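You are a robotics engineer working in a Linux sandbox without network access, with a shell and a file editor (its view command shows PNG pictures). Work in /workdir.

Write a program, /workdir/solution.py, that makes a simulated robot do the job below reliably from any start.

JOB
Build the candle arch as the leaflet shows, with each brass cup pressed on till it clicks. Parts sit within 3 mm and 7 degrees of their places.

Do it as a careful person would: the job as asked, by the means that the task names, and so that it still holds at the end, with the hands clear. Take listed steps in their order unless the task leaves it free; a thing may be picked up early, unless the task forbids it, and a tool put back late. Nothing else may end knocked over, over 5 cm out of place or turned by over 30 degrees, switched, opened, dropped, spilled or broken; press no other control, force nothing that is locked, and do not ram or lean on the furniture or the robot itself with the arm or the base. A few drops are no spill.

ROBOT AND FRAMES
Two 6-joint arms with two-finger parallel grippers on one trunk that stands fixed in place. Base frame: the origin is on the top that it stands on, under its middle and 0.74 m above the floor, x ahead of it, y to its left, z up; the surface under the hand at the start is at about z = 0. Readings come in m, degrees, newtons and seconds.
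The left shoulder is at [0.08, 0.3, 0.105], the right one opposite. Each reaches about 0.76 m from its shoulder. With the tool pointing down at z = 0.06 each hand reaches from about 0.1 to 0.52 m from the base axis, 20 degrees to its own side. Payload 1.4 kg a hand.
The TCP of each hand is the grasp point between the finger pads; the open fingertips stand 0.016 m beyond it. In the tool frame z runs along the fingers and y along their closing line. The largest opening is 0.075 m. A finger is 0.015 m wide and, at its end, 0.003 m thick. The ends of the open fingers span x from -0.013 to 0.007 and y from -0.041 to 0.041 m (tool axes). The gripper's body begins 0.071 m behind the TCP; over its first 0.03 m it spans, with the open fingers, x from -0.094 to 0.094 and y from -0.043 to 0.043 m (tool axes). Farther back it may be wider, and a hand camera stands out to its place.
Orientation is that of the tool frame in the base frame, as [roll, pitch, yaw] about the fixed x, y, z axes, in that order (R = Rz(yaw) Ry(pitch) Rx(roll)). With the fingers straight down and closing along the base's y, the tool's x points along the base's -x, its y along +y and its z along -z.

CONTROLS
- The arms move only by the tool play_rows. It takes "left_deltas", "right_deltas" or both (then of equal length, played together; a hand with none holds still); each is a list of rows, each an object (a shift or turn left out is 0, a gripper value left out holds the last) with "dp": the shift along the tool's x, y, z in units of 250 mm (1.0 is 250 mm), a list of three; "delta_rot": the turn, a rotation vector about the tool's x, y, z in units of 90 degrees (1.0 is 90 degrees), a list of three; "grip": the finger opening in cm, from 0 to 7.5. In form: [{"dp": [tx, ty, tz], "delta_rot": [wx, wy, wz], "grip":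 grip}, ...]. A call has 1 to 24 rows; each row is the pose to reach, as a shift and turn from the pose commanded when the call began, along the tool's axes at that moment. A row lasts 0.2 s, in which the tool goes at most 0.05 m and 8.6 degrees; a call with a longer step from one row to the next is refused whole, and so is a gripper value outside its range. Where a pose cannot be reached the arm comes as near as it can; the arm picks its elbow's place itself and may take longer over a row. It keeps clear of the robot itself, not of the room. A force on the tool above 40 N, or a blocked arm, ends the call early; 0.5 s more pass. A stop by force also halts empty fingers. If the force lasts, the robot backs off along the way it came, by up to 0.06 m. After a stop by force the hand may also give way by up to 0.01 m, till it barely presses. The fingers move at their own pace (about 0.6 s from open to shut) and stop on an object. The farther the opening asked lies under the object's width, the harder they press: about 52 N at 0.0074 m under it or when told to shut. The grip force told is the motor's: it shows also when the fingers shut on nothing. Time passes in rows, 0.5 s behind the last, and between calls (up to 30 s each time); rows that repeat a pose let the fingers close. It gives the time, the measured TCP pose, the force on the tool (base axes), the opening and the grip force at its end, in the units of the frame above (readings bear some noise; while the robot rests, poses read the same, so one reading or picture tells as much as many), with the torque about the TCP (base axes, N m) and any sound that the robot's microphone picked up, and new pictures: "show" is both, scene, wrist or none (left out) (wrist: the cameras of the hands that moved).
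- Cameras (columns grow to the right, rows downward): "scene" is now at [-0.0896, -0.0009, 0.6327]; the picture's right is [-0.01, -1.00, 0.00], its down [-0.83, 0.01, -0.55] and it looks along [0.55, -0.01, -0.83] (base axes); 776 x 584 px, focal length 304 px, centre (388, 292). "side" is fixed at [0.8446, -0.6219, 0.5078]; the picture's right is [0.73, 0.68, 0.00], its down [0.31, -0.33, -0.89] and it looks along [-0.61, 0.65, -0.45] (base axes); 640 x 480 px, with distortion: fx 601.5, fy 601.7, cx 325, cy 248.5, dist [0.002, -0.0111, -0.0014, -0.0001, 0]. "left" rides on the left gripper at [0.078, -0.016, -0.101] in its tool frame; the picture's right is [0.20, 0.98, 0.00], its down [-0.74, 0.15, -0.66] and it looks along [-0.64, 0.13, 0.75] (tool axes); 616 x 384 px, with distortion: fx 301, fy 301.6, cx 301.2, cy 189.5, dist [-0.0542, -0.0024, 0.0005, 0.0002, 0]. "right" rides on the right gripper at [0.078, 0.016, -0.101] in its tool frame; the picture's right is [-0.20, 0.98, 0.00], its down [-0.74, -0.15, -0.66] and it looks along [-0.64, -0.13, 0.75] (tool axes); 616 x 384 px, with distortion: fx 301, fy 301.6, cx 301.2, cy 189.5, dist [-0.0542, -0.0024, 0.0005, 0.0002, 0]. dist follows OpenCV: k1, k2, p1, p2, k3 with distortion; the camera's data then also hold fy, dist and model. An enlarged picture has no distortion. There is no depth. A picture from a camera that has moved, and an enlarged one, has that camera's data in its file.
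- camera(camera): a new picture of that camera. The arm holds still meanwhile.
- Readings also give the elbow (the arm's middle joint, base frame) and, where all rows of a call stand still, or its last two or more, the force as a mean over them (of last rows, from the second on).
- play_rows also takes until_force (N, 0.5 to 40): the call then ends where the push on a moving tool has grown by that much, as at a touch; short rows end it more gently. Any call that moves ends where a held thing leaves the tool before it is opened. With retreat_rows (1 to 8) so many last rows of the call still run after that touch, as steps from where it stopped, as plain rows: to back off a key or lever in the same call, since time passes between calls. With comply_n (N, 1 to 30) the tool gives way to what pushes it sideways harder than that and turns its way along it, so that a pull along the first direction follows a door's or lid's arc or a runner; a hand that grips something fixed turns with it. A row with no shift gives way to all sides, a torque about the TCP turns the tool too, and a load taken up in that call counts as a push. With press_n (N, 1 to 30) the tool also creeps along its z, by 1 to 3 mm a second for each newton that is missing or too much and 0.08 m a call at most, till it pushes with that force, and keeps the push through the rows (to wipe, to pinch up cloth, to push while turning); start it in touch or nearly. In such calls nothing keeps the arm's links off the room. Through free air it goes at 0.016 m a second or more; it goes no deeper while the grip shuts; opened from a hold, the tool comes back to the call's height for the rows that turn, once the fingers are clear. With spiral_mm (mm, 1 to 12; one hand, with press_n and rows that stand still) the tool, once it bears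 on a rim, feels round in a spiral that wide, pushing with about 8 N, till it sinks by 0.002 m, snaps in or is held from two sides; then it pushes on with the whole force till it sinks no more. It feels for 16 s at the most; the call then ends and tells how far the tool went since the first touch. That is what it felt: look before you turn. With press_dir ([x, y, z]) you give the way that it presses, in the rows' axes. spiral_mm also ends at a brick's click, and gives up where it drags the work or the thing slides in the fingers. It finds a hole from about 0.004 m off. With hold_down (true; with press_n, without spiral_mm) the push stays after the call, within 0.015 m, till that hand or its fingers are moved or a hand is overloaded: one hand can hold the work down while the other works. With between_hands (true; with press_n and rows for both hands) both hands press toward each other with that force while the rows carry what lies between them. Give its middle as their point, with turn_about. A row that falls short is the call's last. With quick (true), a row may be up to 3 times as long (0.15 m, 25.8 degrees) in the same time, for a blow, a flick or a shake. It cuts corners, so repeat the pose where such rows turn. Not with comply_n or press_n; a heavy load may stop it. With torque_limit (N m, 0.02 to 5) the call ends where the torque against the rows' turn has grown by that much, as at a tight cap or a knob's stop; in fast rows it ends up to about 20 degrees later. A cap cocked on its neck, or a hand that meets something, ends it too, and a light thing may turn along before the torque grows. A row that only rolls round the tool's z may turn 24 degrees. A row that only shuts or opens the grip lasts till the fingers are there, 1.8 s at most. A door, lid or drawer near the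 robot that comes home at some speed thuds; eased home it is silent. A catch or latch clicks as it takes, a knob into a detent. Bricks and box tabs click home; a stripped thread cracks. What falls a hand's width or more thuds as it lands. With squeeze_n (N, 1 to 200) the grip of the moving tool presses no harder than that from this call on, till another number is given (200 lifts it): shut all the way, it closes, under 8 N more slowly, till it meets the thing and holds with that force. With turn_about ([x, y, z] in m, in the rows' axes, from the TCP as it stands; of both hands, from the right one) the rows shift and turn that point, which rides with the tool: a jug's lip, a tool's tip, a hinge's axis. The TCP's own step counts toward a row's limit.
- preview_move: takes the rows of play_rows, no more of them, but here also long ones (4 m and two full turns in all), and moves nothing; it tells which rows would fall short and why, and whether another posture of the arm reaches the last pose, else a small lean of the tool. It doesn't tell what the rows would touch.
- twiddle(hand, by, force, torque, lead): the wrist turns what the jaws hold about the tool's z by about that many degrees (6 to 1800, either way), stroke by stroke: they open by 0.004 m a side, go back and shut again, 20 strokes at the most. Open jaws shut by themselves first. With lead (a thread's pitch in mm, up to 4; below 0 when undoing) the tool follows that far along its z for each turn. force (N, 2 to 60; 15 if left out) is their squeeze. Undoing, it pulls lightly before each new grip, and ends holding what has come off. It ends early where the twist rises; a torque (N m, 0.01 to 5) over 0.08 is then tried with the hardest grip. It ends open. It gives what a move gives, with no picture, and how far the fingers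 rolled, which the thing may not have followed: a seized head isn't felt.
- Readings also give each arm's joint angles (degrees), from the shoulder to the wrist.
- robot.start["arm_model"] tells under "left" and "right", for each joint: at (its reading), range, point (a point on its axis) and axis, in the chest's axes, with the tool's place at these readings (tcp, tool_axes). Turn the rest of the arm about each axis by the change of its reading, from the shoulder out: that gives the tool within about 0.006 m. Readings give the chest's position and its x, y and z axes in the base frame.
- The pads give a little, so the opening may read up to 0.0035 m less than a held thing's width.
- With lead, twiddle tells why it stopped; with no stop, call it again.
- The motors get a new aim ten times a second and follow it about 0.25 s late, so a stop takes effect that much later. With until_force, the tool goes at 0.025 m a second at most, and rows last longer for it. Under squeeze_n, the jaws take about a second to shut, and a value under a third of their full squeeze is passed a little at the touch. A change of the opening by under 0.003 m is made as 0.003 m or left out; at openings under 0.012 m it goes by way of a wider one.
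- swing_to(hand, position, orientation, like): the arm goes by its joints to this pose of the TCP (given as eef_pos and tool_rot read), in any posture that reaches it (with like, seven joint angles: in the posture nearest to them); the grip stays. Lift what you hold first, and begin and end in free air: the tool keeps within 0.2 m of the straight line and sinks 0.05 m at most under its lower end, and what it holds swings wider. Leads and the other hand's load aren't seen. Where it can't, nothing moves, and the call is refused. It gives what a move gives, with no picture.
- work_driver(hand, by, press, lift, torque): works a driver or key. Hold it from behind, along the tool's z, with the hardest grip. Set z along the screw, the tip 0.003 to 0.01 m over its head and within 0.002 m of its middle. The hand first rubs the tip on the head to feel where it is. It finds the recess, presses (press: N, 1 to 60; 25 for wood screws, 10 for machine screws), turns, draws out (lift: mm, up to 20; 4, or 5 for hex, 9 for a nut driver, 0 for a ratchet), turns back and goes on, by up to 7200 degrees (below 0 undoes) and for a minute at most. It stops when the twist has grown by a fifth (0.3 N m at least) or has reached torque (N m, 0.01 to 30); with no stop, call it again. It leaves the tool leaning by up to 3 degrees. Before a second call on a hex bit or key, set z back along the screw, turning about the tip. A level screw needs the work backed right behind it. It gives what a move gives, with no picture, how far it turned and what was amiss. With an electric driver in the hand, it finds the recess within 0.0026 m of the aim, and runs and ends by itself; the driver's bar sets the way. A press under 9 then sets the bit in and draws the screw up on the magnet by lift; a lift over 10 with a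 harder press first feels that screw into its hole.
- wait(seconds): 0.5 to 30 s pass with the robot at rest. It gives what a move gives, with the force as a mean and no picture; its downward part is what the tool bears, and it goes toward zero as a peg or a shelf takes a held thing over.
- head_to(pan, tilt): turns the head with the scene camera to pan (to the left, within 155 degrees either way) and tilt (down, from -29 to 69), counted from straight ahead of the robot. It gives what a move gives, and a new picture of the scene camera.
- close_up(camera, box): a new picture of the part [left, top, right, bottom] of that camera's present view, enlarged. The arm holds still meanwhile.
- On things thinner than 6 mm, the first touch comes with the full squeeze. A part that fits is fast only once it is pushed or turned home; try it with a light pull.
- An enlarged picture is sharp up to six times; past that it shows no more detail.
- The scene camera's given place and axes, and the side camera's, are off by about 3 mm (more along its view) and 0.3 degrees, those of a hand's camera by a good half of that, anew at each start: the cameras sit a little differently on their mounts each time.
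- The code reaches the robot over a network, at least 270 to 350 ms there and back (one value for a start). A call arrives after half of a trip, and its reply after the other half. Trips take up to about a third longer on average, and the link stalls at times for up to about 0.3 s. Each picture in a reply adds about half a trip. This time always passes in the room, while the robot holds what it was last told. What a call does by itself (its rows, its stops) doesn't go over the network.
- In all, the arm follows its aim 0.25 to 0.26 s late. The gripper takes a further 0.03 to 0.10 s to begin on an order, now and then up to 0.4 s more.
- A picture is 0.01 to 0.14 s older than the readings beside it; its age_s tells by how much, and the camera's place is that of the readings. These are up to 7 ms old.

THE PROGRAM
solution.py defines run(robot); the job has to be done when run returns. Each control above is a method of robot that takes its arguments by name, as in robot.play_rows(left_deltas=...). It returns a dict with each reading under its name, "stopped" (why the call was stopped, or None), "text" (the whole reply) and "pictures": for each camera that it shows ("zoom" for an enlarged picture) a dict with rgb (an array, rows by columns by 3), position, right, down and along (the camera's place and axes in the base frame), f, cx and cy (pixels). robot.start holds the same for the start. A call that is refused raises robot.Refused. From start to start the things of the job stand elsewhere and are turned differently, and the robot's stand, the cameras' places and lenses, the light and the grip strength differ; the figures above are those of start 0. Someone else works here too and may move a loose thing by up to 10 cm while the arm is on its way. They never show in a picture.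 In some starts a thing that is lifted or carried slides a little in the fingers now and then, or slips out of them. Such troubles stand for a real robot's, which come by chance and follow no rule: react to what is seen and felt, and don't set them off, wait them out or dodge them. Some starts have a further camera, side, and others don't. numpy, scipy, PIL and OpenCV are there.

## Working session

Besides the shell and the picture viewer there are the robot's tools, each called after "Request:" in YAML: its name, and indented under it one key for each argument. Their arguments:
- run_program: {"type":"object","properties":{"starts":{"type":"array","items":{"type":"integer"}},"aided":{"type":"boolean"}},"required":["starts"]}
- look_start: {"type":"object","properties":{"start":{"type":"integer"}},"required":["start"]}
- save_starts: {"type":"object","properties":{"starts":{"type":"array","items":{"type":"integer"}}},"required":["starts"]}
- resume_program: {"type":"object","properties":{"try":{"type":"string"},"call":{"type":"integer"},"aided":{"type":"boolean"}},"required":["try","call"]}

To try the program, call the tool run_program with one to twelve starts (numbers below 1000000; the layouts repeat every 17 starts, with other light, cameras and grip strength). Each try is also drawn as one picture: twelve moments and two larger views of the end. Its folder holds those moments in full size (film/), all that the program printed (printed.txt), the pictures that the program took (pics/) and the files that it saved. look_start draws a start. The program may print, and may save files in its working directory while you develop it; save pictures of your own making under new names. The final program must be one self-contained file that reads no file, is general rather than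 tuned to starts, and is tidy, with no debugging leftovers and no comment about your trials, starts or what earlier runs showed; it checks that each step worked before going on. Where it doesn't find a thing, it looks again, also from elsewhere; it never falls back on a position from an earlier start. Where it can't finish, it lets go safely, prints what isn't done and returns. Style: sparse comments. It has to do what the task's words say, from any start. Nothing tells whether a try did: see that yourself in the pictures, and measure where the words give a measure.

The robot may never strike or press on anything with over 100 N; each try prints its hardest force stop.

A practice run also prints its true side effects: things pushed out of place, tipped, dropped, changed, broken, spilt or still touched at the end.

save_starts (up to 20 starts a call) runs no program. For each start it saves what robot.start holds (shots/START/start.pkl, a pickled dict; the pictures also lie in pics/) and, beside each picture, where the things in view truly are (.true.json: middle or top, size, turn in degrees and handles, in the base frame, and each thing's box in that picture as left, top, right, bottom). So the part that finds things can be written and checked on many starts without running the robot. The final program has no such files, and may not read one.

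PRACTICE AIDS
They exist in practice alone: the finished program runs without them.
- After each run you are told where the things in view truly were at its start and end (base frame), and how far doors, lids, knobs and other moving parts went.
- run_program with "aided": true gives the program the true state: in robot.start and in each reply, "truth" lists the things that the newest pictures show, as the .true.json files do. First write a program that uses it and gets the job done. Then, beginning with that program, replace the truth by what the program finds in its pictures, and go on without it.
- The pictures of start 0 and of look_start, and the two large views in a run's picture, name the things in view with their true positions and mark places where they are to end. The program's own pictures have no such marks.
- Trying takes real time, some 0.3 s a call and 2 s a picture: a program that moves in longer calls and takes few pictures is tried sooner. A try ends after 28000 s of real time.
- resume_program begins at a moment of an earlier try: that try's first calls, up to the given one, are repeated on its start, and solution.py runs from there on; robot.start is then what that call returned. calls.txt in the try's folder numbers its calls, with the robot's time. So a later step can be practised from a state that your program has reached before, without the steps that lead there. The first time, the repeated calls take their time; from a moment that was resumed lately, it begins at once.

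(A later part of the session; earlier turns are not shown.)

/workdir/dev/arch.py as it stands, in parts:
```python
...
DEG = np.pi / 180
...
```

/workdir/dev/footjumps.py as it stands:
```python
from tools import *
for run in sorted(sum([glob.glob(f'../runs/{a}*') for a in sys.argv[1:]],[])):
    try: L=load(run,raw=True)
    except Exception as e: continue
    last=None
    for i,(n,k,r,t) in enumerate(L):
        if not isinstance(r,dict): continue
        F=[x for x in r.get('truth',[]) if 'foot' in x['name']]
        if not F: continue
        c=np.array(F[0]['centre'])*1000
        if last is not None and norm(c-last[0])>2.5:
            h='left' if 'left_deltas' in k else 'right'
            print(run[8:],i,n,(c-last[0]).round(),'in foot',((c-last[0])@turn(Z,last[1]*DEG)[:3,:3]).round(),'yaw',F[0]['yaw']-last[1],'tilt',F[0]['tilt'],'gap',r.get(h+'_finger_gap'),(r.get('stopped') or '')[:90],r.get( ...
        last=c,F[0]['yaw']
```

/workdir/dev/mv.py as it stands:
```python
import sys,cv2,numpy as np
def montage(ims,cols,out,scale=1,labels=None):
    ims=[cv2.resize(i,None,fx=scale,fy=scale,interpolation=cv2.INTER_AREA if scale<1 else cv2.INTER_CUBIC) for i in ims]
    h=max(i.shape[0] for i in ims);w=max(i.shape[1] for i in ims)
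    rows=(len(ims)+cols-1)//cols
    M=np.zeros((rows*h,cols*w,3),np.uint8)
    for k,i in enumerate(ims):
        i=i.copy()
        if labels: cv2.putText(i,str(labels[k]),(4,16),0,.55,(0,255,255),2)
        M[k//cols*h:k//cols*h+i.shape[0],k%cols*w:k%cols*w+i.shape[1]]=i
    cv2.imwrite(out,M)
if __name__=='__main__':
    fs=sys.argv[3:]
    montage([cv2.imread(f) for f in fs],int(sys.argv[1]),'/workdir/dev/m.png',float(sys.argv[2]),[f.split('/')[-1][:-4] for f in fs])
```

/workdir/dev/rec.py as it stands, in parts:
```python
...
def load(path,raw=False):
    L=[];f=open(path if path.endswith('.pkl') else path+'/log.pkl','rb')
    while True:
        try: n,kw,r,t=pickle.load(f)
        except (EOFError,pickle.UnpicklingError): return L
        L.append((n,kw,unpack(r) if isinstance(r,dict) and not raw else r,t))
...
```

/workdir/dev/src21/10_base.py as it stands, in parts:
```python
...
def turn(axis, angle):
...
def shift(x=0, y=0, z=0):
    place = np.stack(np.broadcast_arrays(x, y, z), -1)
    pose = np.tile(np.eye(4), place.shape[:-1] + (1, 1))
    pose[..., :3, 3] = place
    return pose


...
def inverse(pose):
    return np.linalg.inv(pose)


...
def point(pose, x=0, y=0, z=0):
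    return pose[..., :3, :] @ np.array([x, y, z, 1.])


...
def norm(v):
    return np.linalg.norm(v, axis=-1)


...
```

```bash
cd /workdir; grep -v "    fit \|fixture" runs/022_start161/dbg.txt | cut -c1-220 | head -70
```

```text
c20 calibrate left 7 [0.5 1.6 1.  1.4 1.7 0.6 0.9] [-0.2  0.4  0.   1.4  0.7  3.8] [ 2.6 -0.8 -0. ]
c36 calibrate right 7 [1.9 0.7 1.6 1.1 0.7 0.5 1.8] [-0.2  1.   0.2  1.1  1.3 -1.7] [ 4.3 -0.5 -1.1]
c36 stock [0.78 0.7  0.82 0.84 0.8  0.81 0.81 0.8  0.68]
c36    BEST cup [ 254.7 -180.5   21.8] 1 [(0.68, 173.9, 1), (0.49, 75.6, 180), (0.49, 70.5, 25), (0.35, 21.6, 48)] 6
c36    filled 0.39 6 [ 261. -179.   22.]
c36    BEST cup [ 323.9 -195.2   22.6] 0 [(0.65, 159.8, 0), (0.48, 74.9, 180), (0.46, 56.3, 32), (0.38, 27.7, 97)] 6
c36    filled 0.35 6 [ 331. -200.   10.]
c36    BEST cup [ 346.1 -359.    23.4] 1 [(0.73, 118.2, 1), (0.53, 64.5, 180), (0.56, 60.4, 28), (0.54, 59.1, 87)] 15
c36    filled 0.25 6 [ 345. -347.   22.]
c36    BEST cup [ 152.7 -295.4   14. ] 1 [(0.66, 160.1, 1), (0.5, 68.5, 25), (0.41, 40.0, 180), (0.36, 25.0, 48)] 6
c36    filled 0.58 6 [ 149. -284.   10.]
c36    BEST cup [ 219.3 -357.1   17. ] 42 [(0.68, 86.7, 42), (0.38, 22.8, 0), (0.39, 21.4, 7), (0.36, 15.6, 48)] 8
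c36    filled 0.27 5 [ 212. -347.   10.]
c36    BEST medium column [384.8 269.7  47.2] 0 [(0.87, 206.6, 0), (0.86, 175.6, 0), (0.36, 47.2, 28), (0.34, 44.7, 153)] 6
c36    filled 0.68 6 [387. 262.  22.]
c36    BEST tall column [391.  372.3  27.9] 95 [(0.19, -40.0, 95), (0.17, -44.9, 85)] 2
c36    filled 0.49 6 [408. 346.  22.]
c36    BEST medium column [308.4 416.6  47.2] 0 [(0.84, 159.4, 0), (0.84, 135.3, 0), (0.43, 47.1, 156), (0.39, 38.2, 27)] 8
c36    filled 0.52 6 [303. 416.  22.]
c36    BEST tall column [349.4 385.3  55.4] 35 [(0.36, 29.6, 35), (0.35, 28.0, 35), (0.34, 26.8, 36), (0.39, 25.7, 31)] 30
c36    filled 0.07 6 [366. 402.  22.]
c36    BEST tall column [349.5 385.   54. ] 36 [(0.34, 26.0, 36), (0.34, 24.7, 36), (0.38, 24.5, 31), (0.38, 22.5, 31)] 28
c36    filled 0.08 6 [331. 381.  60.]
c36 search: missing ['short column'] looks at [[219.0, -357.0, 17.0], [391.0, 372.0, 28.0], [349.0, 385.0, 55.0]]
c47    BEST cup [ 219.5 -357.4   16.5] 43 [(0.69, 90.7, 43), (0.5, 51.6, 48), (0.51, 45.8, 41), (0.45, 30.8, 135)] 15
c47    filled 0.32 5 [ 212. -347.   10.]
c47    BEST tall column [390.7 372.6  26.9] 90 [(0.19, -46.5, 90), (0.18, -46.9, 93), (0.18, -60.3, 89), (0.18, -62.5, 89)] 4
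c47    filled 0.57 6 [408. 346.  22.]
c47    BEST tall column [390.6 371.4  27.4] 84 [(0.21, -37.4, 84), (0.19, -43.7, 95), (0.2, -55.5, 89), (0.17, -59.6, 89)] 4
c47    filled 0.49 6 [366. 402.  22.]
c47 search: missing ['short column'] looks at [[150.0, -480.0, 15.0], [420.0, -480.0, 15.0], [150.0, -240.0, 15.0], [420.0, -240.0, 15.0], [150.0, 0.0, 15.0], [420.0, 0.0, 15.0], [150.0, 240.0, 15.0], [420.0, 240.0, 15.0
c66    BEST tall column [391.6 372.2  23.1] 93 [(0.2, -43.5, 93), (0.17, -53.9, 88), (0.18, -56.5, 89), (0.18, -58.4, 89)] 4
c66    filled 0.53 6 [415. 346.  22.]
c66    BEST tall column [390.7 372.8  25.6] 90 [(0.2, -44.0, 90), (0.18, -47.0, 91)] 2
c66    filled 0.5 6 [366. 402.  22.]
c66 search: missing ['short column'] looks at []
```

```bash
cd /workdir; for s in 153 157 158; do echo == $s; awk '/CYC/{f=1} f' runs/022_start$s/dbg.txt | grep -v "near\|\[fit" | cut -c1-200 | tail -75; done
```

```text
== 153
c220 CYC 0 0 [-0.4 -0.3] [ 0.3  0.2 11. ]
c221   lowered 2.5 3 True [ 0.4 -0.1  6.8] [ 1.2 -0.9  1.2]
c221 BLOCKED
c226 aim cup share [[0.69, 0.81], [0.89, 0.89], [0.41, 0.56]] hold [ 3.4  0.   0.4  0.3 -0.5  0. ] foot [ 6.8 -1. ] at [ 4.1 -1.9 16.3] q [-28.  -4.  26.  39.  -3.   4.]
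c228 CYC 0 1 [0 0] [-0.7  0.2  9.8]
c229   lowered 2.5 3 False [-0.1  0.2  3.9] [-0.5  0.9  0.4]
c230   lowered 2.5 3 False [0.1 0.  2.2] [ 0.3 -0.1  0.9]
c231   lowered -1.5 4 True [0.2 0.7 1. ] [0.7 0.6 3.5]
c238 CYC 1 0 [0.4 1.1] [-0.3  1.5  9.9]
c239   lowered 2.5 3 False [-0.4  0.   3. ] [ 1.  -0.5 -0.9]
c240   lowered -1.5 4 True [-0.1  0.9  1. ] [1.6 0.5 1.5]
c248 aim cup share [[0.69, 0.76], [0.87, 0.88], [0.74, 0.96]] hold [ 1.4 -0.2 -0.1  0.1  1.4  0. ] foot [3.6 1. ] at [ 0.1 -0.4 16. ] q [-26.  -6.  28.  37.  -4.   4.]
c250 CYC 2 0 [ 0.4 -1.3] [ 0.9 -1.   9.2]
c251   lowered 2.5 3 False [1.6 0.3 3.7] [-0.3 -0.3  0.5]
c252   lowered 2.5 3 False [ 1.3 -0.3  2.9] [-0.5 -0.3  0.7]
c253   lowered -1.5 4 True [1.4 0.6 0.6] [-0.4 -0.1  1.6]
c262 CYC 3 0 [0.1 0.1] [-0.4 -0.4 10.2]
c263   lowered 2.5 3 False [ 0.2 -0.3  2.5] [-0.3 -0.8 -0.3]
c264   lowered -1.5 4 True [0.2 0.2 0.4] [-1.4  0.9  1.2]
c272 CYC 4 0 [-0.   0.9] [-0.8  1.1  9.8]
c273   lowered 2.5 3 False [-0.8  1.2  2. ] [-0.2 -1.4  0.5]
c274   lowered -1.5 4 True [-0.9  0.7  0.6] [-0.5  0.7  2.9]
c282 aim cup share [[0.67, 0.84], [0.9, 0.83], [0.78, 0.95]] hold [ 1.   0.2 -2.   0.  -0.1  0. ] foot [1.  0.3] at [-0.3 -0.3 14.6] q [-27.  -6.  27.  37.  -2.   2.]
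c283 CYC 5 0 [ 0.5 -0.8] [ 1.3 -0.3 10. ]
c284   lowered 2.5 3 False [ 1.2 -0.6  2. ] [-0.3  0.   1.3]
c285   lowered -1.5 4 True [1.8 0.1 0.6] [-0.7  0.5  2.1]
c292 CYC 6 0 [-0.  2.] [-1.6  0.6  9.1]
c293   lowered 2.5 3 False [-1.5  0.1  2.7] [0.3 0.5 0.7]
c294   lowered -1.5 4 True [-1.2  0.3  0.8] [-1.5 -0.5  0.5]
c301 CYC 7 0 [-1.7  0.4] [-0.7 -1.3  9.7]
c302   lowered 2.5 3 False [-1.3 -0.4  2.9] [-0.3 -0.2 -0.4]
c303   lowered -1.5 4 True [-0.   1.1  0.9] [-1.7  0.8  1.6]
c311 aim cup share [[0.66, 0.77], [0.88, 0.88], [0.77, 0.95]] hold [ 0.6  0.1 -0.8  0.1 -0.6  0. ] foot [ 0.4 -0.3] at [ 0.   0.9 15.1] q [-27.  -5.  26.  38.  -2.   2.]
c312 CYC 8 0 [-0.7  0.3] [-0.5 -0.2 10.2]
c313   lowered 2.5 3 False [-0.2 -0.5  1.8] [ 0.3 -0.5  0.9]
c314   lowered -1.5 4 True [0.1 0.4 0.8] [-0.1  0.7  2.3]
c322 CYC 9 0 [-1.  -0.1] [-0.9 -1.   9.2]
c323   lowered 2.5 3 False [-0.  -1.2  3.9] [0.7 1.1 0.6]
c324   lowered 2.5 3 False [-0.6 -1.7  1.8] [0.5 0.6 0.1]
c325   lowered -1.5 4 True [ 1.  -0.3  1.5] [-0.7  0.6  0.6]
c331 CYC 10 0 [ 0.7 -0.5] [ 0.7  0.7 10.5]
c332   lowered 2.5 3 False [-0.1  0.1  3.4] [-0.4  0.8 -0.2]
c333   lowered -1.5 4 True [0.2 0.8 0.4] [-1.3  0.3  2.2]
c341 aim cup share [[0.69, 0.73], [0.87, 0.89], [0.73, 0.96]] hold [ 1.2 -0.   0.9  0.2 -0.7  0. ] foot [0.3 0.7] at [ 1.3  0.8 16.7] q [-26.  -5.  26.  39.  -3.   2.]
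c342 CYC 11 0 [0.9 0. ] [ 0.1  0.2 10.7]
c343   lowered 2.5 3 False [-0.3 -0.2  2.2] [ 1.1 -1.   0.4]
c344   lowered -1.5 4 True [1.5 0.5 0.6] [-1.2  0.1  1.4]
c351 CYC 12 0 [2.1 1.2] [ 0.5  2.7 10.9]
c352   lowered 2.5 3 True [0.9 2.8 6.9] [-0.4  1.2 -0.8]
c352 BLOCKED
c357 aim cup share [[0.69, 0.79], [0.9, 0.9], [0.76, 0.95]] hold [ 1.  -0.1  0.2 -0.1 -0.2  0. ] foot [-0.1 -0.2] at [ 1.2  1.1 16.1] q [-27.  -4.  25.  40.  -2.   2.]
c360 CYC 12 1 [0 0] [-0.2  0.1  9.6]
c361   lowered 2.5 3 False [-0.5 -0.2  3.4] [-0.3 -0.5 -0.3]
c362   lowered -1.5 4 True [0.7 0.4 0.6] [-1.3  0.   1.9]
c371 CYC 13 0 [ 1.5 -1.4] [ 2.4  0.6 10.9]
c372   lowered 2.5 3 False [ 1.7 -0.1  2.9] [-0.4  0.5  0.1]
c373   lowered -1.5 4 True [0.6 1.  1. ] [-1.9  2.   1.7]
c378   left [0.65, 0.65] 0.0 [ 0.6 -0.7  0.8 -0.  -0.3  0. ] foot [-0.4  0. ]
c381 seize cup [363.3 143.   72.9] moved [-0.1 -0.2  0.3] share [0.65, 0.64] q [-28.   8.   5.  61.   0.   2.] open 12.0
c385   gap 24.5 miss [-1.  -0.1  0.3] force [-0.3  0.7  0.9]
c386   press 12 [-0.3  0.  -1.4] [-0.1  0.1 11.5]
c387   !! snap None
c387   press 18 [-1.  -0.2 -3.3] [-1.8  0.  17.2]
c391 plan cup right 25 cost 0.7 direct
c396 seize cup [ 340.5 -320.1   22.7] moved [0.6 0.4 0.1] share [0.57, 0.56] q [-4. -1. 27. 53. -2. -1.] open 12.0
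c400   gap 24.3 miss [0.1 0.3 0.5] force [-1.9 -0.5 -0.5]
c404 aim cup share [[0.58, 0.63], [0.01, 0.02], [0.91, 0.78]] hold [ 0.  -0.1  0.3 -0.  -2.   0. ] foot [0.2 0.1] at [ 1.8  0.8 41.1] q [ 31.  26. -19.  72.  -3.   1.]
== 157
c201 CYC 0 0 [ 0.9 -0.3] [-1.4 -0.1  9.1]
c202   lowered 2.5 3 False [-0.4 -1.4  6.1] [-0.6  0.4  0.7]
c203   lowered 2.5 3 False [-0.3 -0.9  0.8] [0.6 0.1 0.4]
c204   lowered -1.5 4 True [-0.7 -0.5 -0.9] [-1.4 -1.2 -0.4]
c213 CYC 1 0 [-0.6 -1.7] [0.9 2.1 9.7]
c214   lowered 2.5 3 True [-0.6  1.4  7.1] [-0.7 -0.5  0.4]
c214 BLOCKED
c219 aim cup share [[0.61, 0.7], [0.81, 0.94], [0.8, 0.95]] hold [-0.1  0.   0.9 -0.3 -2.6  0. ] foot [-0.1 -0. ] at [-1.8  0.7 18.3] q [ 42.  31. -21.  57.  -2.   1.]
c222 CYC 1 1 [0 0] [-0.2  0.2  9.9]
c223   lowered 2.5 3 True [-0.3  0.3  3. ] [-0.1 -0.6  1.2]
c224   lowered -1.5 4 True [-1.1 -0.7  2.9] [-1.4 -1.4 -1.8]
c234 aim cup share [[0.66, 0.7], [0.84, 0.89], [0.77, 0.96]] hold [-0.9 -0.   2.2 -0.3 -3.8  0. ] foot [-0.1 -0. ] at [-0.5 -0.4 16.2] q [ 42.  34. -25.  62.  -2.   1.]
c238 CYC 2 0 [-1.  -1.2] [-0.9  1.  10.5]
c239   lowered 2.5 3 True [0.8 1.2 9.2] [-0.1  0.5  0.2]
c239 BLOCKED
c243 aim cup share [[0.64, 0.71], [0.83, 0.92], [0.81, 0.96]] hold [-0.1  0.1  0.1 -0.3 -1.1  0. ] foot [-0.2  0.1] at [-0.7  0.5 15.9] q [ 42.  38. -32.  68.  -2.   1.]
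c247 CYC 2 1 [0 0] [0.2 0.7 8. ]
c248   lowered 2.5 3 True [-0.9 -0.8  3.3] [1.8 2.2 2.5]
c249   lowered -1.5 4 True [-2.3 -2.   2.8] [-0.5 -0.7 -0.4]
c255 CYC 3 0 [1.5 1. ] [-1.2 -1.3 10.6]
c256   lowered 2.5 3 False [-0.5 -1.2  3.6] [0.7 0.1 0.7]
c257   lowered 2.5 3 True [-0.5 -1.4  2.4] [-1.  -0.5 -0.5]
c258   lowered -1.5 4 True [-0.8 -1.8  2.7] [-1.4 -0.8 -0.3]
c264 CYC 4 0 [ 1.1 -0.9] [-0.8  0.4 10.8]
c265   lowered 2.5 3 True [-0.6  0.5  9.3] [-0.5 -0.7 -0.3]
c265 BLOCKED
c269 aim cup share [[0.58, 0.71], [0.83, 0.92], [0.8, 0.96]] hold [-1.4 -0.1  0.4 -0.3 -4.3  0. ] foot [0.1 0. ] at [ 0.1  0.6 17.9] q [ 41.  40. -36.  71.  -1.   1.]
c272 CYC 4 1 [0 0] [-0.2  0.3 10.2]
c273   lowered 2.5 3 True [-0.4 -0.2 10.7] [-2.1 -2.  -0.9]
c273 BLOCKED
c278 aim cup share [[0.55, 0.63], [0.79, 0.91], [0.87, 0.96]] hold [-1.   0.1  0.7 -0.2 -3.7  0. ] foot [0.  0.1] at [-1.1 -1.1 17.3] q [ 41.  48. -50.  81.  -1.   1.]
c282 CYC 4 2 [0 0] [-0.4 -1.9 13. ]
c283   lowered 2.5 3 True [-3.6 -3.5  9.4] [-0.8 -0.6 -0.3]
c283 BLOCKED
== 158
c355 aim cup share [[0.57, 0.58], [0.84, 0.84], [0.9, 0.96]] hold [ 0.6  0.1  0.8 -0.  -0.1  0. ] foot [0.  0.2] at [ 1.6  0.9 18. ] q [-25.   8.   9.  56.  -2.   0.]
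c357 CYC 11 0 [2.1 2.1] [-0.5  2.9 10.7]
c358   lowered 2.5 3 False [-1.1  2.   2.8] [0.1 0.6 0.9]
c359   lowered -1.5 4 True [-1.4  1.9  0.4] [-2.   0.6  1.4]
c366 CYC 12 0 [ 1.4 -0.5] [0.6 0.8 9.6]
c367   lowered 2.5 3 False [1.6 1.  3.5] [-0.6  0.3 -0.5]
c368   lowered 2.5 3 False [1.2 0.3 1.7] [0.6 0.2 0.3]
c369   lowered -1.5 4 True [0.5 1.  0. ] [0.  1.  0.4]
c375 CYC 13 0 [-0.9 -1.7] [ 1.2 -1.  10.2]
c376   lowered 2.5 3 True [ 0.3 -2.5  6. ] [-0.6  1.4  0.6]
c376 BLOCKED
c381 aim cup share [[0.56, 0.6], [0.81, 0.79], [0.85, 0.97]] hold [-0.3 -0.   0.7 -0.2 -0.5  0. ] foot [-0.   0.2] at [-0.6 -0.1 17.2] q [-25.   7.  11.  55.  -2.   0.]
c383 CYC 13 1 [0 0] [-0.2  0.6  9.2]
c384   lowered 2.5 3 False [ 0.  -0.5  2.5] [ 0.9 -0.8 -0.4]
c385   lowered -1.5 4 True [-0.5  0.9  0.6] [-1.8  0.8 -0.4]
c390   left [0.63, 0.69] 0.0 [ 0.7  0.1  0.7 -0.7 -2.2  0. ] foot [-0.1  0.2]
c393 seize cup [363.1 162.   72.8] moved [-0.5 -0.7  0.2] share [0.65, 0.64] q [-25.   4.   9.  59.  -1.   0.] open 12.0
c397   gap 24.4 miss [ 0.3 -0.4  0.6] force [0.  0.4 0.2]
c398   press 12 [-0.4  0.9 -1.6] [-0.3  0.1 11.3]
c399   press 18 [-0.2  0.4 -2.8] [-2.   0.3 18.8]
c400   !! snap None
c400   press 24 [-1.6  1.1 -4.5] [-1.3 -0.7 22.7]
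c404 plan cup right 23 cost 0.7 direct
c410 seize cup [ 264.9 -365.6   21.5] moved [-0.6  0.5 -0.2] share [0.5, 0.5] q [-18. -12.  36.  57.   1. -10.] open 12.0
c414   gap 24.4 miss [0.7 0.7 0.6] force [-0.3  0.   2.9]
c418 aim cup share [[0.54, 0.63], [0.84, 0.87], [0.74, 0.97]] hold [ 0.4 -0.2  1.4 -0.   0.1  0. ] foot [ 0.1 -0.4] at [-1.5 -2.2 43.3] q [ 39.  21. -13.  72.  -0.  -4.]
c421 aim cup share [[0.55, 0.67], [0.86, 0.78], [0.75, 0.96]] hold [ 0.4 -0.1 -0.7 -0.  -0.7  0. ] foot [ 0.7 -0.3] at [-1.  -0.3 16.9] q [39. 21. -8. 67.  0. -4.]
c424   above [ 0.  -0.2  9. ] [2.1 1.9 0.5]
c425   lowered 2.5 3 False [ 0.1 -0.3  2.9] [1.5 0.7 0.9]
c426   lowered -1.5 4 True [-0.8  0.   0.6] [0.  0.1 2.2]
c432 CYC 0 0 [-1.1  0.7] [ 0.2 -1.2 10.5]
c433   lowered 2.5 3 False [ 0.8 -1.   1.6] [ 1.  -0.5 -0.6]
c434   lowered -1.5 4 True [-0.  -1.3  0.7] [-0.5  0.   0.9]
c441 CYC 1 0 [-1.5  2.1] [-0.9 -2.2 10.4]
c442   lowered 2.5 3 True [-0.4 -2.6  7.4] [-1.5 -0.6 -0.3]
c442 BLOCKED
c447 aim cup share [[0.56, 0.65], [0.83, 0.79], [0.76, 0.97]] hold [-0.4  0.  -0.9  0.1 -1.1  0. ] foot [-0.4  0. ] at [-0.9  0.3 14.4] q [38. 22. -9. 68.  1. -4.]
c448 CYC 1 1 [0 0] [-0.2 -0.1 10.4]
c449   lowered 2.5 3 False [ 1.1 -0.3  1.2] [1.3 1.2 0.1]
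c450   lowered -1.5 4 True [ 0.1  0.6 -0.1] [0.3 0.2 0.8]
c458 aim cup share [[0.58, 0.64], [0.77, 0.86], [0.76, 0.97]] hold [ 0.5  0.  -2.   0.1 -0.3  0. ] foot [-0.4  0.5] at [ 0.2  1.3 14. ] q [ 38.  22. -10.  69.   1.  -4.]
c462 CYC 2 0 [-0.8 -0.7] [ 0.9 -0.2 10.1]
c463   lowered 2.5 3 False [ 0.7 -0.7  2.7] [ 1.5  1.  -0.3]
c464   lowered -1.5 4 True [-0.3 -0.2  0.4] [ 0.  -2.2  0.2]
c473 CYC 3 0 [-2.6  0.3] [ 1.3 -2.5  9.4]
c474   lowered 2.5 3 True [ 1.6 -2.3  8.8] [-1.9 -0.6 -1.1]
c474 BLOCKED
c478 aim cup share [[0.55, 0.66], [0.75, 0.8], [0.74, 0.97]] hold [-0.9 -0.  -2.  -0.1  0.4  0. ] foot [ 0.2 -0.2] at [ 0.5 -1.5 15.6] q [ 38.  22. -10.  70.   1.  -4.]
c479 CYC 3 1 [0 0] [ 0.   0.3 10.4]
c480   lowered 2.5 3 False [-0.1  0.7  3.3] [-0.9  0.8 -0.7]
c481   lowered -1.5 4 True [0.3 0.2 0.5] [-1.1  0.5  1.2]
c487 CYC 4 0 [-1.7 -0.1] [ 0.9 -2.1 10.3]
c488   lowered 2.5 3 True [ 1.2 -2.3  7.6] [-1.1 -0.1 -0.9]
c488 BLOCKED
c493 aim cup share [[0.52, 0.64], [0.87, 0.84], [0.76, 0.97]] hold [-0.3  0.  -0.6  0.1 -2.   0. ] foot [-0.2  0.2] at [-0.3  0.5 16.8] q [ 38.  23. -11.  70.   1.  -4.]
c494 CYC 4 1 [0 0] [0.1 0.5 9. ]
c495   lowered 2.5 3 False [-0.9  0.2  3.9] [ 0.6 -0.4  1. ]
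c496   lowered 2.5 3 False [-1.3  0.4  1.9] [ 0.1 -0.9  1.1]
c497   lowered -1.5 4 True [-1.6  0.3  1.1] [1.9 0.  2.7]
c505 aim cup share [[0.54, 0.62], [0.79, 0.87], [0.73, 0.97]] hold [-0.5 -0.2 -1.4  0.1 -6.9  0. ] foot [ 0.3 -0.4] at [-1.6  0.7 14.5] q [ 38.  25. -14.  72.   1.  -4.]
c509 CYC 5 0 [2.  0.7] [-2.2  1.7 10.7]
c510   lowered 2.5 3 True [-1.6  1.1  4.2] [-0.7 -0.8 -0.1]
c510 BLOCKED
c514 aim cup share [[0.59, 0.59], [0.8, 0.78], [0.89, 0.98]] hold [ 0.1 -0.1 -0.2  0.1 -0.3  0. ] foot [-0.5 -0. ] at [-0.7  0.7 16.7] q [ 38.  33. -26.  84.   1.  -5.]
c515 CYC 5 1 [0 0] [-0.4  0.7 10.4]
c516   lowered 2.5 3 True [0.1 1.2 3.5] [ 0.2 -0.1  0.5]
c517   lowered -1.5 4 True [-0.9  1.2  3.6] [-1.3 -1.1 -0.6]
c526 CYC 6 0 [-0.8  0. ] [ 0.1 -1.4 10.1]
c527   lowered 2.5 3 False [ 0.3 -2.5  3.5] [ 0.  -0.7 -0.6]
c528   lowered 2.5 3 False [ 0.6 -3.   2.9] [1.5 0.5 1. ]
c529   lowered -1.5 4 True [ 0.3 -2.3 -0.1] [-0.8 -0.5 -1.1]
c537 CYC 7 0 [0.2 1.8] [-1.3 -0.8 10.1]
c538   lowered 2.5 3 True [-1.6 -0.4  9.8] [-1.6 -1.1 -2. ]
c538 BLOCKED
c542 aim cup share [[0.66, 0.49], [0.81, 0.84], [0.89, 0.97]] hold [-1.2  0.3  0.5 -0.3 -6.7  0. ] foot [ 0.1 -0.5] at [-1.7  0.5 16.6] q [ 38.  34. -27.  85.   1.  -4.]
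```

```bash
cd /workdir/dev; export OMP_NUM_THREADS=1 OPENBLAS_NUM_THREADS=1; python3 jolts.py 022; python3 footjumps.py 022; awk '{n=substr($1,2)+0; if(n>=195&&n<=226)print}' ../runs/022_start153/dbg.txt | cut -c1-220; python3 - <<'E'
from tools import *
L=load('../runs/022_start153',raw=True)
for n in range(208,224):
    name,k,r,t=L[n]
    if name!='play_rows':continue
    h='left' if 'left_deltas' in k else 'right'
    print(n,len(k[h+'_deltas']),k.get('until_force'),r[h+'_finger_gap'],r[h+'_eef_pos'],r[h+'_wrist_force'],(r['stopped'] or '')[:60],r.get('heard'))
    print('     ',[(x['name'][:6],[round(c*1000) for c in x['centre']],x['tilt']) for x in r['truth'] if x['name'].split()[-1] in('foot','column','cup')])
E
```

```text
022_start153 405 snaps [387]
   c67 seated 1->0 snaps before 0 gap 0.0208 rows 1 uf None F [-0.6, 0.1, 0.2]  
   c95 seated 2->1 snaps before 0 gap 0.0208 rows 1 uf None F [0.0, -0.9, -0.3]  
   c212 seated 4->2 snaps before 0 gap 0.0245 rows 8 uf 3 F [0.5, -0.1, 0.1]  thud
   c213 seated 2->1 snaps before 0 gap 0.0243 rows 4 uf 4 F [-1.3, 0.7, 0.4] stopped in row 4 (left hand): the force on the tool changed by as much as was asked; the c thud, thud
022_start154 79 snaps []
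   c62 seated 1->0 snaps before 0 gap 0.0207 rows 1 uf None F [2.0, -1.7, 0.7]  
022_start157 284 snaps []
   c57 seated 1->0 snaps before 0 gap 0.0207 rows 1 uf None F [-1.5, 3.3, -1.2]  
   c61 seated 1->0 snaps before 0 gap 0.0207 rows 1 uf None F [0.7, -2.2, -0.3]  
   c83 seated 2->1 snaps before 0 gap 0.0207 rows 1 uf None F [-0.2, 0.5, -0.7]  
   c86 seated 2->1 snaps before 0 gap 0.0207 rows 1 uf None F [-0.2, 1.6, 0.4]  
022_start158 543 snaps [400]
   c59 seated 1->0 snaps before 0 gap 0.0204 rows 1 uf None F [0.5, 0.3, 0.7]  
   c66 seated 1->0 snaps before 0 gap 0.0204 rows 1 uf None F [0.6, 0.7, 0.1]  
   c89 seated 2->1 snaps before 0 gap 0.0207 rows 1 uf None F [-1.0, 1.3, -1.3]  
   c97 seated 2->1 snaps before 0 gap 0.0207 rows 1 uf None F [-1.7, 1.9, -0.8]  
022_start161 67 snaps []
022_start164 75 snaps []
022_start153 212 play_rows [9. 1. 0.] in foot [-0.  9.  0.] yaw 2.0 tilt 0 gap 0.0245  thud
022_start153 213 play_rows [ 3. -1.  0.] in foot [1. 3. 0.] yaw 1.0 tilt 0 gap 0.0243 stopped in row 4 (left hand): the force on the tool changed by as much as was asked; the c thud, thud
c195   near 0.83 [ 0.2  0.4 -0.4 -0.  -0.6  0. ] far 0.81 [ 0.3  0.4 -0.5 -0.  -0.6  0. ]
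c195     [fit c195] true-est [-0.1  0.5  0.5] tilt 0 est 1
c195   left [0.8, 0.82] 0.57 [ 0.2  0.3 -0.5 -0.  -0.5  0. ] foot [-0.   0.3]
c195   lengths [36, 56, 98]
c195 plan cup left 29 cost 1.0 direct
c198   near 0.71 [ 0.4 -0.9 -0.2 -0.4 -0.2  0. ] far 0.76 [ 0.6 -1.2 -0.2 -0.9 -0.5  0. ]
c198     [fit c198] true-est [-1.1 -0.5 -0. ] tilt 0 est 0
c198 seize cup [ 280.5 -194.    22. ] moved [ 0.3 -0.8 -0.2] share [0.68, 0.83] q [-66.  37. -22.  43.  -1.   0.] open 12.0
c202   gap 24.3 miss [ 0.3 -0.7  0.3] force [-0.2  2.4 -0.5]
c206   near 0.72 [-1.4  0.2  2.   0.1  0.   0. ] far 0.73 [-1.4  0.1  2.1  0.2 -0.1  0. ]
c206     [fit c206] true-est [ 0.5  0.4 -0.1] tilt 0 est 1
c206 aim cup share [[0.67, 0.78], [0.81, 0.85], [0.85, 0.92]] hold [-1.2  0.1  2.   0.2 -0.2  0. ] foot [0.3 0.2] at [-0.6 -4.9 44.9] q [-28.  -7.  22.  44.  -2.   3.]
c210   near 0.75 [-0.  -0.   0.1  0.2 -1.1  0. ] far 0.75 [ 0.  -0.   0.1  0.2 -1.   0. ]
c210     [fit c210] true-est [ 0.3  0.6 -1.1] tilt 0 est 2
c210 aim cup share [[0.68, 0.81], [0.88, 0.87], [0.84, 0.93]] hold [ 0.1 -0.1  0.   0.2 -1.   0. ] foot [-0.1  0.1] at [-0.7  0.  15.7] q [-27.  -5.  27.  37.  -3.   5.]
c211   above [-0.4  0.4 10. ] [-0.3  0.1  0.9]
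c212   !! thud None
c212   lowered 2.5 3 False [0.6 2.1 2.5] [ 0.5 -0.1  0.1]
c213   !! thud, thud stopped in row 4 (left hand): the force on the tool changed by as much as was asked; the commanded pose now lies on the row's line, as far along as the tool got
c213   lowered -1.5 4 True [-0.6  3.1  1.5] [-1.3  0.7  0.4]
c220 CYC 0 0 [-0.4 -0.3] [ 0.3  0.2 11. ]
c221   lowered 2.5 3 True [ 0.4 -0.1  6.8] [ 1.2 -0.9  1.2]
c221 BLOCKED
c226   near 0.76 [ 2.8 -0.3  0.5  0.6 -2.   0. ] far 0.77 [ 2.7 -0.3  0.5  0.6 -2.4  0. ]
c226     [fit c226] true-est [-2.6 -2.8 -0.6] tilt 1 est 1
c226 aim cup share [[0.69, 0.81], [0.89, 0.89], [0.41, 0.56]] hold [ 3.4  0.   0.4  0.3 -0.5  0. ] foot [ 6.8 -1. ] at [ 4.1 -1.9 16.3] q [-28.  -4.  26.  39.  -3.   4.]
208 1 None 0.0243 [0.352, 0.1432, 0.1049] [1.4, -0.4, 0.7]  None
      [('candle', [350, 21, 14], 0), ('short ', [357, 142, 39], 0), ('medium', [374, -38, 60], 180), ('tall c', [367, 23, 64], 0), ('medium', [362, 83, 51], 0), ('short ', [377, -97, 39], 0), ('brass ', [356, 143, 88], 0), ('brass ', [160, -371, 14], 0)]
211 1 None 0.0243 [0.3528, 0.1428, 0.0992] [-0.3, 0.1, 0.9]  None
      [('candle', [350, 21, 14], 0), ('short ', [357, 142, 39], 0), ('medium', [374, -38, 60], 180), ('tall c', [367, 23, 64], 0), ('medium', [362, 83, 51], 0), ('short ', [377, -97, 39], 0), ('brass ', [356, 142, 82], 1), ('brass ', [160, -371, 14], 0)]
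212 8 3 0.0245 [0.3544, 0.1418, 0.0917] [0.5, -0.1, 0.1]  thud
      [('candle', [359, 22, 14], 0), ('short ', [361, 142, 40], 3), ('medium', [349, -61, 43], 97), ('tall c', [115, 60, 37], 118), ('medium', [346, 71, 104], 45), ('short ', [390, -95, 39], 2), ('brass ', [359, 142, 76], 7), ('brass ', [160, -371, 14], 0)]
213 4 4 0.0243 [0.3552, 0.1431, 0.0907] [-1.3, 0.7, 0.4] stopped in row 4 (left hand): the force on the tool changed  thud, thud
      [('candle', [362, 21, 14], 0), ('short ', [361, 142, 39], 2), ('medium', [354, -57, 39], 90), ('tall c', [48, 96, 11], 90), ('medium', [149, -37, 11], 90), ('short ', [382, -146, 11], 90), ('brass ', [359, 142, 74], 7), ('brass ', [160, -371, 14], 0)]
214 2 None 0.0305 [0.3548, 0.1416, 0.0911] [0.9, -0.6, -0.1]  None
      [('candle', [362, 21, 14], 0), ('short ', [362, 143, 39], 0), ('medium', [354, -57, 39], 90), ('tall c', [48, 96, 11], 90), ('medium', [149, -37, 11], 90), ('short ', [382, -146, 11], 90), ('brass ', [362, 143, 73], 0), ('brass ', [160, -371, 14], 0)]
215 2 None 0.0345 [0.3548, 0.1411, 0.091] [-0.3, -0.1, -0.8]  None
      [('candle', [362, 21, 14], 0), ('short ', [362, 143, 39], 0), ('medium', [354, -57, 39], 90), ('tall c', [48, 96, 11], 90), ('medium', [149, -37, 11], 90), ('short ', [382, -146, 11], 90), ('brass ', [362, 143, 73], 0), ('brass ', [160, -371, 14], 0)]
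216 1 None 0.0345 [0.3526, 0.1423, 0.0901] [2.1, -0.8, -0.1]  None
      [('candle', [362, 21, 14], 0), ('short ', [362, 143, 39], 0), ('medium', [354, -57, 39], 90), ('tall c', [48, 96, 11], 90), ('medium', [149, -37, 11], 90), ('short ', [382, -146, 11], 90), ('brass ', [361, 142, 73], 0), ('brass ', [160, -371, 14], 0)]
217 2 None 0.0245 [0.3534, 0.1434, 0.0903] [0.2, 0.6, 0.7]  None
      [('candle', [362, 21, 14], 0), ('short ', [361, 142, 39], 3), ('medium', [354, -57, 39], 90), ('tall c', [48, 96, 11], 90), ('medium', [149, -37, 11], 90), ('short ', [382, -146, 11], 90), ('brass ', [360, 141, 73], 2), ('brass ', [160, -371, 14], 0)]
218 2 None 0.0245 [0.3523, 0.1434, 0.1048] [0.3, 0.8, -1.4]  None
      [('candle', [362, 21, 14], 0), ('short ', [362, 143, 39], 0), ('medium', [354, -57, 39], 90), ('tall c', [48, 96, 11], 90), ('medium', [149, -37, 11], 90), ('short ', [382, -146, 11], 90), ('brass ', [359, 140, 87], 1), ('brass ', [160, -371, 14], 0)]
219 1 None 0.0245 [0.3509, 0.1431, 0.0978] [1.4, -0.7, -0.3]  None
      [('candle', [362, 21, 14], 0), ('short ', [362, 143, 39], 0), ('medium', [354, -57, 39], 90), ('tall c', [48, 96, 11], 90), ('medium', [149, -37, 11], 90), ('short ', [382, -146, 11], 90), ('brass ', [358, 141, 81], 1), ('brass ', [160, -371, 14], 0)]
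220 1 None 0.0245 [0.3526, 0.1421, 0.1002] [-0.7, 0.4, -0.5]  None
      [('candle', [362, 21, 14], 0), ('short ', [362, 143, 39], 0), ('medium', [354, -57, 39], 90), ('tall c', [48, 96, 11], 90), ('medium', [149, -37, 11], 90), ('short ', [382, -146, 11], 90), ('brass ', [360, 140, 83], 2), ('brass ', [160, -371, 14], 0)]
221 9 3 0.0245 [0.3524, 0.142, 0.096] [1.2, -0.9, 1.2] stopped in row 7 (left hand): the force on the tool changed  None
      [('candle', [362, 21, 14], 0), ('short ', [362, 143, 39], 0), ('medium', [354, -57, 39], 90), ('tall c', [48, 96, 11], 90), ('medium', [149, -37, 11], 90), ('short ', [382, -146, 11], 90), ('brass ', [359, 139, 79], 2), ('brass ', [160, -371, 14], 0)]
222 1 None 0.0245 [0.3519, 0.1421, 0.1054] [0.3, 0.1, -0.4]  None
      [('candle', [362, 21, 14], 0), ('short ', [362, 143, 39], 0), ('medium', [354, -57, 39], 90), ('tall c', [48, 96, 11], 90), ('medium', [149, -37, 11], 90), ('short ', [382, -146, 11], 90), ('brass ', [359, 140, 88], 2), ('brass ', [160, -371, 14], 0)]
223 1 None 0.0245 [0.3535, 0.1416, 0.1057] [0.6, -0.6, -0.2]  None
      [('candle', [362, 21, 14], 0), ('short ', [362, 143, 39], 0), ('medium', [354, -57, 39], 90), ('tall c', [48, 96, 11], 90), ('medium', [149, -37, 11], 90), ('short ', [382, -146, 11], 90), ('brass ', [360, 139, 89], 2), ('brass ', [160, -371, 14], 0)]
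```

```bash
cd /workdir/dev; export OMP_NUM_THREADS=1 OPENBLAS_NUM_THREADS=1; cat > jolt2.py <<'E'
from tools import *
# first call in which a seated wooden part other than the held one moves >6 mm
for run in sorted(sum([glob.glob(f'../runs/{a}*') for a in sys.argv[1:]],[])):
    try: L=load(run,raw=True)
    except Exception as e: continue
    prev=None
    for i,(n,k,r,t) in enumerate(L):
        if not isinstance(r,dict): continue
        T=r.get('truth',[]);F=[x for x in T if 'foot' in x['name']]
        if not F: continue
        P=shift(*np.array(F[0]['centre'])*1000-(0,0,14))@turn(Z,F[0]['yaw']*DEG)
        if prev is not None and n=='play_rows' and [x['name'] for x in T]==[x['name'] for x in prev[0]]:
            h='left' if 'left_deltas' in k else 'right'
            loc=lambda x:point(inverse(prev[1]),*np.array(x['centre'])*1000)
            e=point(inverse(prev[1]),*np.array(r[h+'_eef_pos'])*1000)
            thrown=[a for a,b in zip(prev[0],T) if abs(loc(a)[0])<150 and abs(loc(a)[1])<45 and loc(a)[2]<70 and abs(loc(a)[0]-e[0])>40 and norm(loc(a)-loc(b))>5]
            if thrown and abs(e[1]-17)<25 and e[2]<160 and abs(e[0])<140:
                print(run[8:],f'c{i}',h,'tcp',e.round(),'rows',len(k[h+'_deltas']),'uf',k.get('until_force'),'gap',L[prev[2]][2][h+'_finger_gap'],r[h+'_finger_gap'],'F',r[h+'_wrist_force'],(r['stopped'] or '')[:75],r.get('heard',''),'t',r['time'])
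                for a,b in zip(prev[0],T):
                    if abs(loc(a)[0])<150 and abs(loc(a)[1])<45: print('      ',a['name'][:14].ljust(14),loc(a).round(),a['tilt'],a['yaw'],'->',loc(b).round(),b['tilt'],b['yaw'])
                break
        prev=T,P,i
E
python3 jolt2.py 012 013 014 015 016 017 018 019 020 021 022
```

```text
013_start102 c220 left tcp [-124.   11.   92.] rows 7 uf 7 gap 0.0244 0.0244 F [-1.4, -0.3, -0.5] stopped in row 7 (left hand): the force on the tool changed by as much as w thud t 442.3
       candle arch fo [ 0.  0. 14.] 0 -85.0 -> [ 0.  2. 14.] 0 -84.0
       short column   [120.  17.  39.] 0 65.0 -> [227. -15.  19.] 90 44.0
       medium column  [60. 17. 51.] 0 51.0 -> [60. 20. 51.] 0 30.0
       tall column    [-1. 16. 64.] 0 -145.0 -> [-19.   7.  39.] 90 78.0
       medium column  [-61.  16.  51.] 0 119.0 -> [-60. 129.  11.] 90 107.0
       short column   [-120.   17.   39.] 0 46.0 -> [-120.   18.   39.] 2 42.0
       wooden heart   [-91. -27.  40.] 0 94.0 -> [-89. -26.  40.] 1 96.0
       wooden star    [ -0. -27.  45.] 0 95.0 -> [  1. -24.  45.] 0 96.0
       wooden heart   [ 90. -27.  40.] 0 -85.0 -> [ 91. -23.  40.] 0 -84.0
       brass candle c [-121.   16.   82.] 1 -61.0 -> [-121.   17.   73.] 2 -60.0
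013_start108 c588 right tcp [ 69.  13. 111.] rows 7 uf 7 gap 0.0241 0.0241 F [-1.1, -0.3, 1.8] stopped in row 6 (right hand): the force on the tool changed by as much as  thud t 1190.5
       candle arch fo [ 0.  0. 14.] 0 -100.0 -> [-0.  1. 14.] 0 -100.0
       short column   [120.  17.  39.] 0 -158.0 -> [120.  18.  39.] 0 -164.0
       medium column  [60. 18. 51.] 0 53.0 -> [61. 18. 52.] 2 70.0
       tall column    [ 1. 17. 64.] 0 -131.0 -> [ 14. 111.  13.] 91 -179.0
       medium column  [-60.  18.  51.] 0 81.0 -> [-60.  18.  51.] 0 80.0
       short column   [-120.   18.   39.] 0 40.0 -> [-120.   17.   39.] 0 41.0
       wooden heart   [ 90. -27.  40.] 0 -100.0 -> [ 90. -26.  40.] 0 -100.0
       wooden star    [ -0. -26.  45.] 0 -100.0 -> [  0. -25.  45.] 0 -100.0
       wooden heart   [-90. -26.  40.] 0 -100.0 -> [-90. -26.  40.] 0 -100.0
       brass candle c [ 61.  17. 107.] 1 -48.0 -> [ 62.  16. 100.] 10 -44.0
       brass candle c [-120.   18.   72.] 0 -28.0 -> [-120.   17.   72.] 0 -27.0
013_start109 c174 left tcp [50.  8. 67.] rows 7 uf None gap 0.021 0.021 F [-0.3, 0.4, 6.4]   t 374.4
       candle arch fo [-0.  0. 14.] 0 -90.0 -> [-7. -6. 14.] 0 -91.0
       short column   [120.  17.  39.] 0 -77.0 -> [113.   8.  39.] 0 -78.0
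       medium column  [-60.  18.  51.] 0 -14.0 -> [-66.  13.  51.] 0 -15.0
       medium column  [60. 17. 65.] 1 14.0 -> [54. 10. 52.] 2 14.0
       short column   [-120.   18.   39.] 0 -122.0 -> [-127.   14.   39.] 0 -123.0
       wooden heart   [ 90. -27.  40.] 0 90.0 -> [ 82. -35.  40.] 0 89.0
       wooden star    [ -0. -26.  45.] 0 90.0 -> [ -8. -33.  45.] 0 89.0
       wooden heart   [-90. -27.  40.] 0 -90.0 -> [-97. -31.  40.] 0 -91.0
020_start132 c543 right tcp [ 66.  15. 122.] rows 2 uf None gap 0.0245 0.0305 F [2.0, 0.8, 0.3]   t 925.2
       candle arch fo [ 0.  0. 14.] 0 -103.0 -> [-45.  -7.  14.] 0 -101.0
       short column   [120.  17.  39.] 0 -104.0 -> [74. 14. 39.] 0 -109.0
       medium column  [60. 18. 51.] 0 -162.0 -> [14. 12. 51.] 0 -179.0
       tall column    [ 0. 16. 64.] 0 -143.0 -> [-46.  60.  27.] 111 -87.0
       medium column  [-59.  17.  51.] 0 -39.0 -> [-106.    7.   51.] 0 -38.0
       short column   [-120.   16.   39.] 0 5.0 -> [-165.    5.   39.] 0 7.0
       wooden heart   [-89. -27.  40.] 0 -103.0 -> [-134.  -38.   40.] 0 -101.0
       wooden star    [  0. -27.  45.] 0 -103.0 -> [-44. -35.  45.] 0 -101.0
       wooden heart   [ 90. -26.  40.] 0 -103.0 -> [ 46. -30.  40.] 0 -101.0
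       brass candle c [-59.  17.  97.] 0 20.0 -> [-106.    6.   97.] 0 21.0
021_start149 c409 right tcp [122.  18.  97.] rows 2 uf None gap 0.0242 0.0302 F [-0.4, 1.0, 0.6]   t 798.3
       candle arch fo [ 0.  0. 14.] 0 -103.0 -> [ 5. -3. 14.] 0 -103.0
       short column   [120.  18.  39.] 0 -110.0 -> [126.  15.  39.] 3 -132.0
       medium column  [60. 18. 51.] 0 174.0 -> [66.  3. 82.] 19 -180.0
       tall column    [ 1. 18. 64.] 0 -143.0 -> [19. 21. 64.] 0 -159.0
       medium column  [-60.  17.  51.] 0 -9.0 -> [-56.  16.  52.] 4 -52.0
       short column   [-120.   16.   39.] 0 3.0 -> [-115.   14.   39.] 0 13.0
       wooden heart   [ 91. -26.  40.] 0 77.0 -> [ 96. -28.  43.] 5 77.0
       wooden star    [  0. -27.  45.] 0 77.0 -> [  7. -28.  48.] 4 77.0
       wooden heart   [-90. -28.  40.] 0 -103.0 -> [-86. -29.  41.] 4 -103.0
021_start150 c414 left tcp [113.  16. 100.] rows 2 uf None gap 0.0244 0.0306 F [0.6, 0.8, -0.2]   t 913.6
       candle arch fo [-0. -0. 14.] 0 -9.0 -> [33.  9. 14.] 0 -9.0
       short column   [-119.   18.   39.] 0 132.0 -> [-85.  26.  40.] 4 132.0
       medium column  [60. 18. 51.] 0 -143.0 -> [94. 26. 53.] 0 -126.0
       tall column    [ 0. 17. 64.] 0 -127.0 -> [31. 26. 64.] 3 -153.0
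       medium column  [-59.  17.  51.] 0 -55.0 -> [-6. 27. 41.] 5 -73.0
       short column   [120.  18.  39.] 0 -81.0 -> [154.  25.  39.] 0 -107.0
       wooden heart   [ 90. -26.  40.] 0 171.0 -> [124. -18.  40.] 3 171.0
       wooden star    [  0. -26.  45.] 0 171.0 -> [ 33. -18.  45.] 1 171.0
       wooden heart   [-90. -27.  40.] 0 -9.0 -> [-57. -18.  40.] 1 -9.0
       brass candle c [119.  17.  82.] 1 95.0 -> [103. 165.  26.] 117 -60.0
022_start153 c212 left tcp [-120.   15.   92.] rows 8 uf 3 gap 0.0243 0.0245 F [0.5, -0.1, 0.1]  thud t 446.0
       candle arch fo [ 0.  0. 14.] 0 -85.0 -> [-0.  9. 14.] 0 -83.0
       short column   [-120.   18.   39.] 0 82.0 -> [-120.   22.   40.] 3 109.0
       medium column  [61. 19. 60.] 180 -135.0 -> [82. -8. 43.] 97 -149.0
       tall column    [-1. 17. 64.] 0 -143.0 -> [ -59. -231.   37.] 118 -171.0
       medium column  [-61.  17.  51.] 0 118.0 -> [-50.   0. 104.] 45 137.0
       short column   [120.  17.  39.] 0 12.0 -> [119.  30.  39.] 2 45.0
       brass candle c [-120.   17.   82.] 1 -59.0 -> [-120.   20.   76.] 7 -58.0
```

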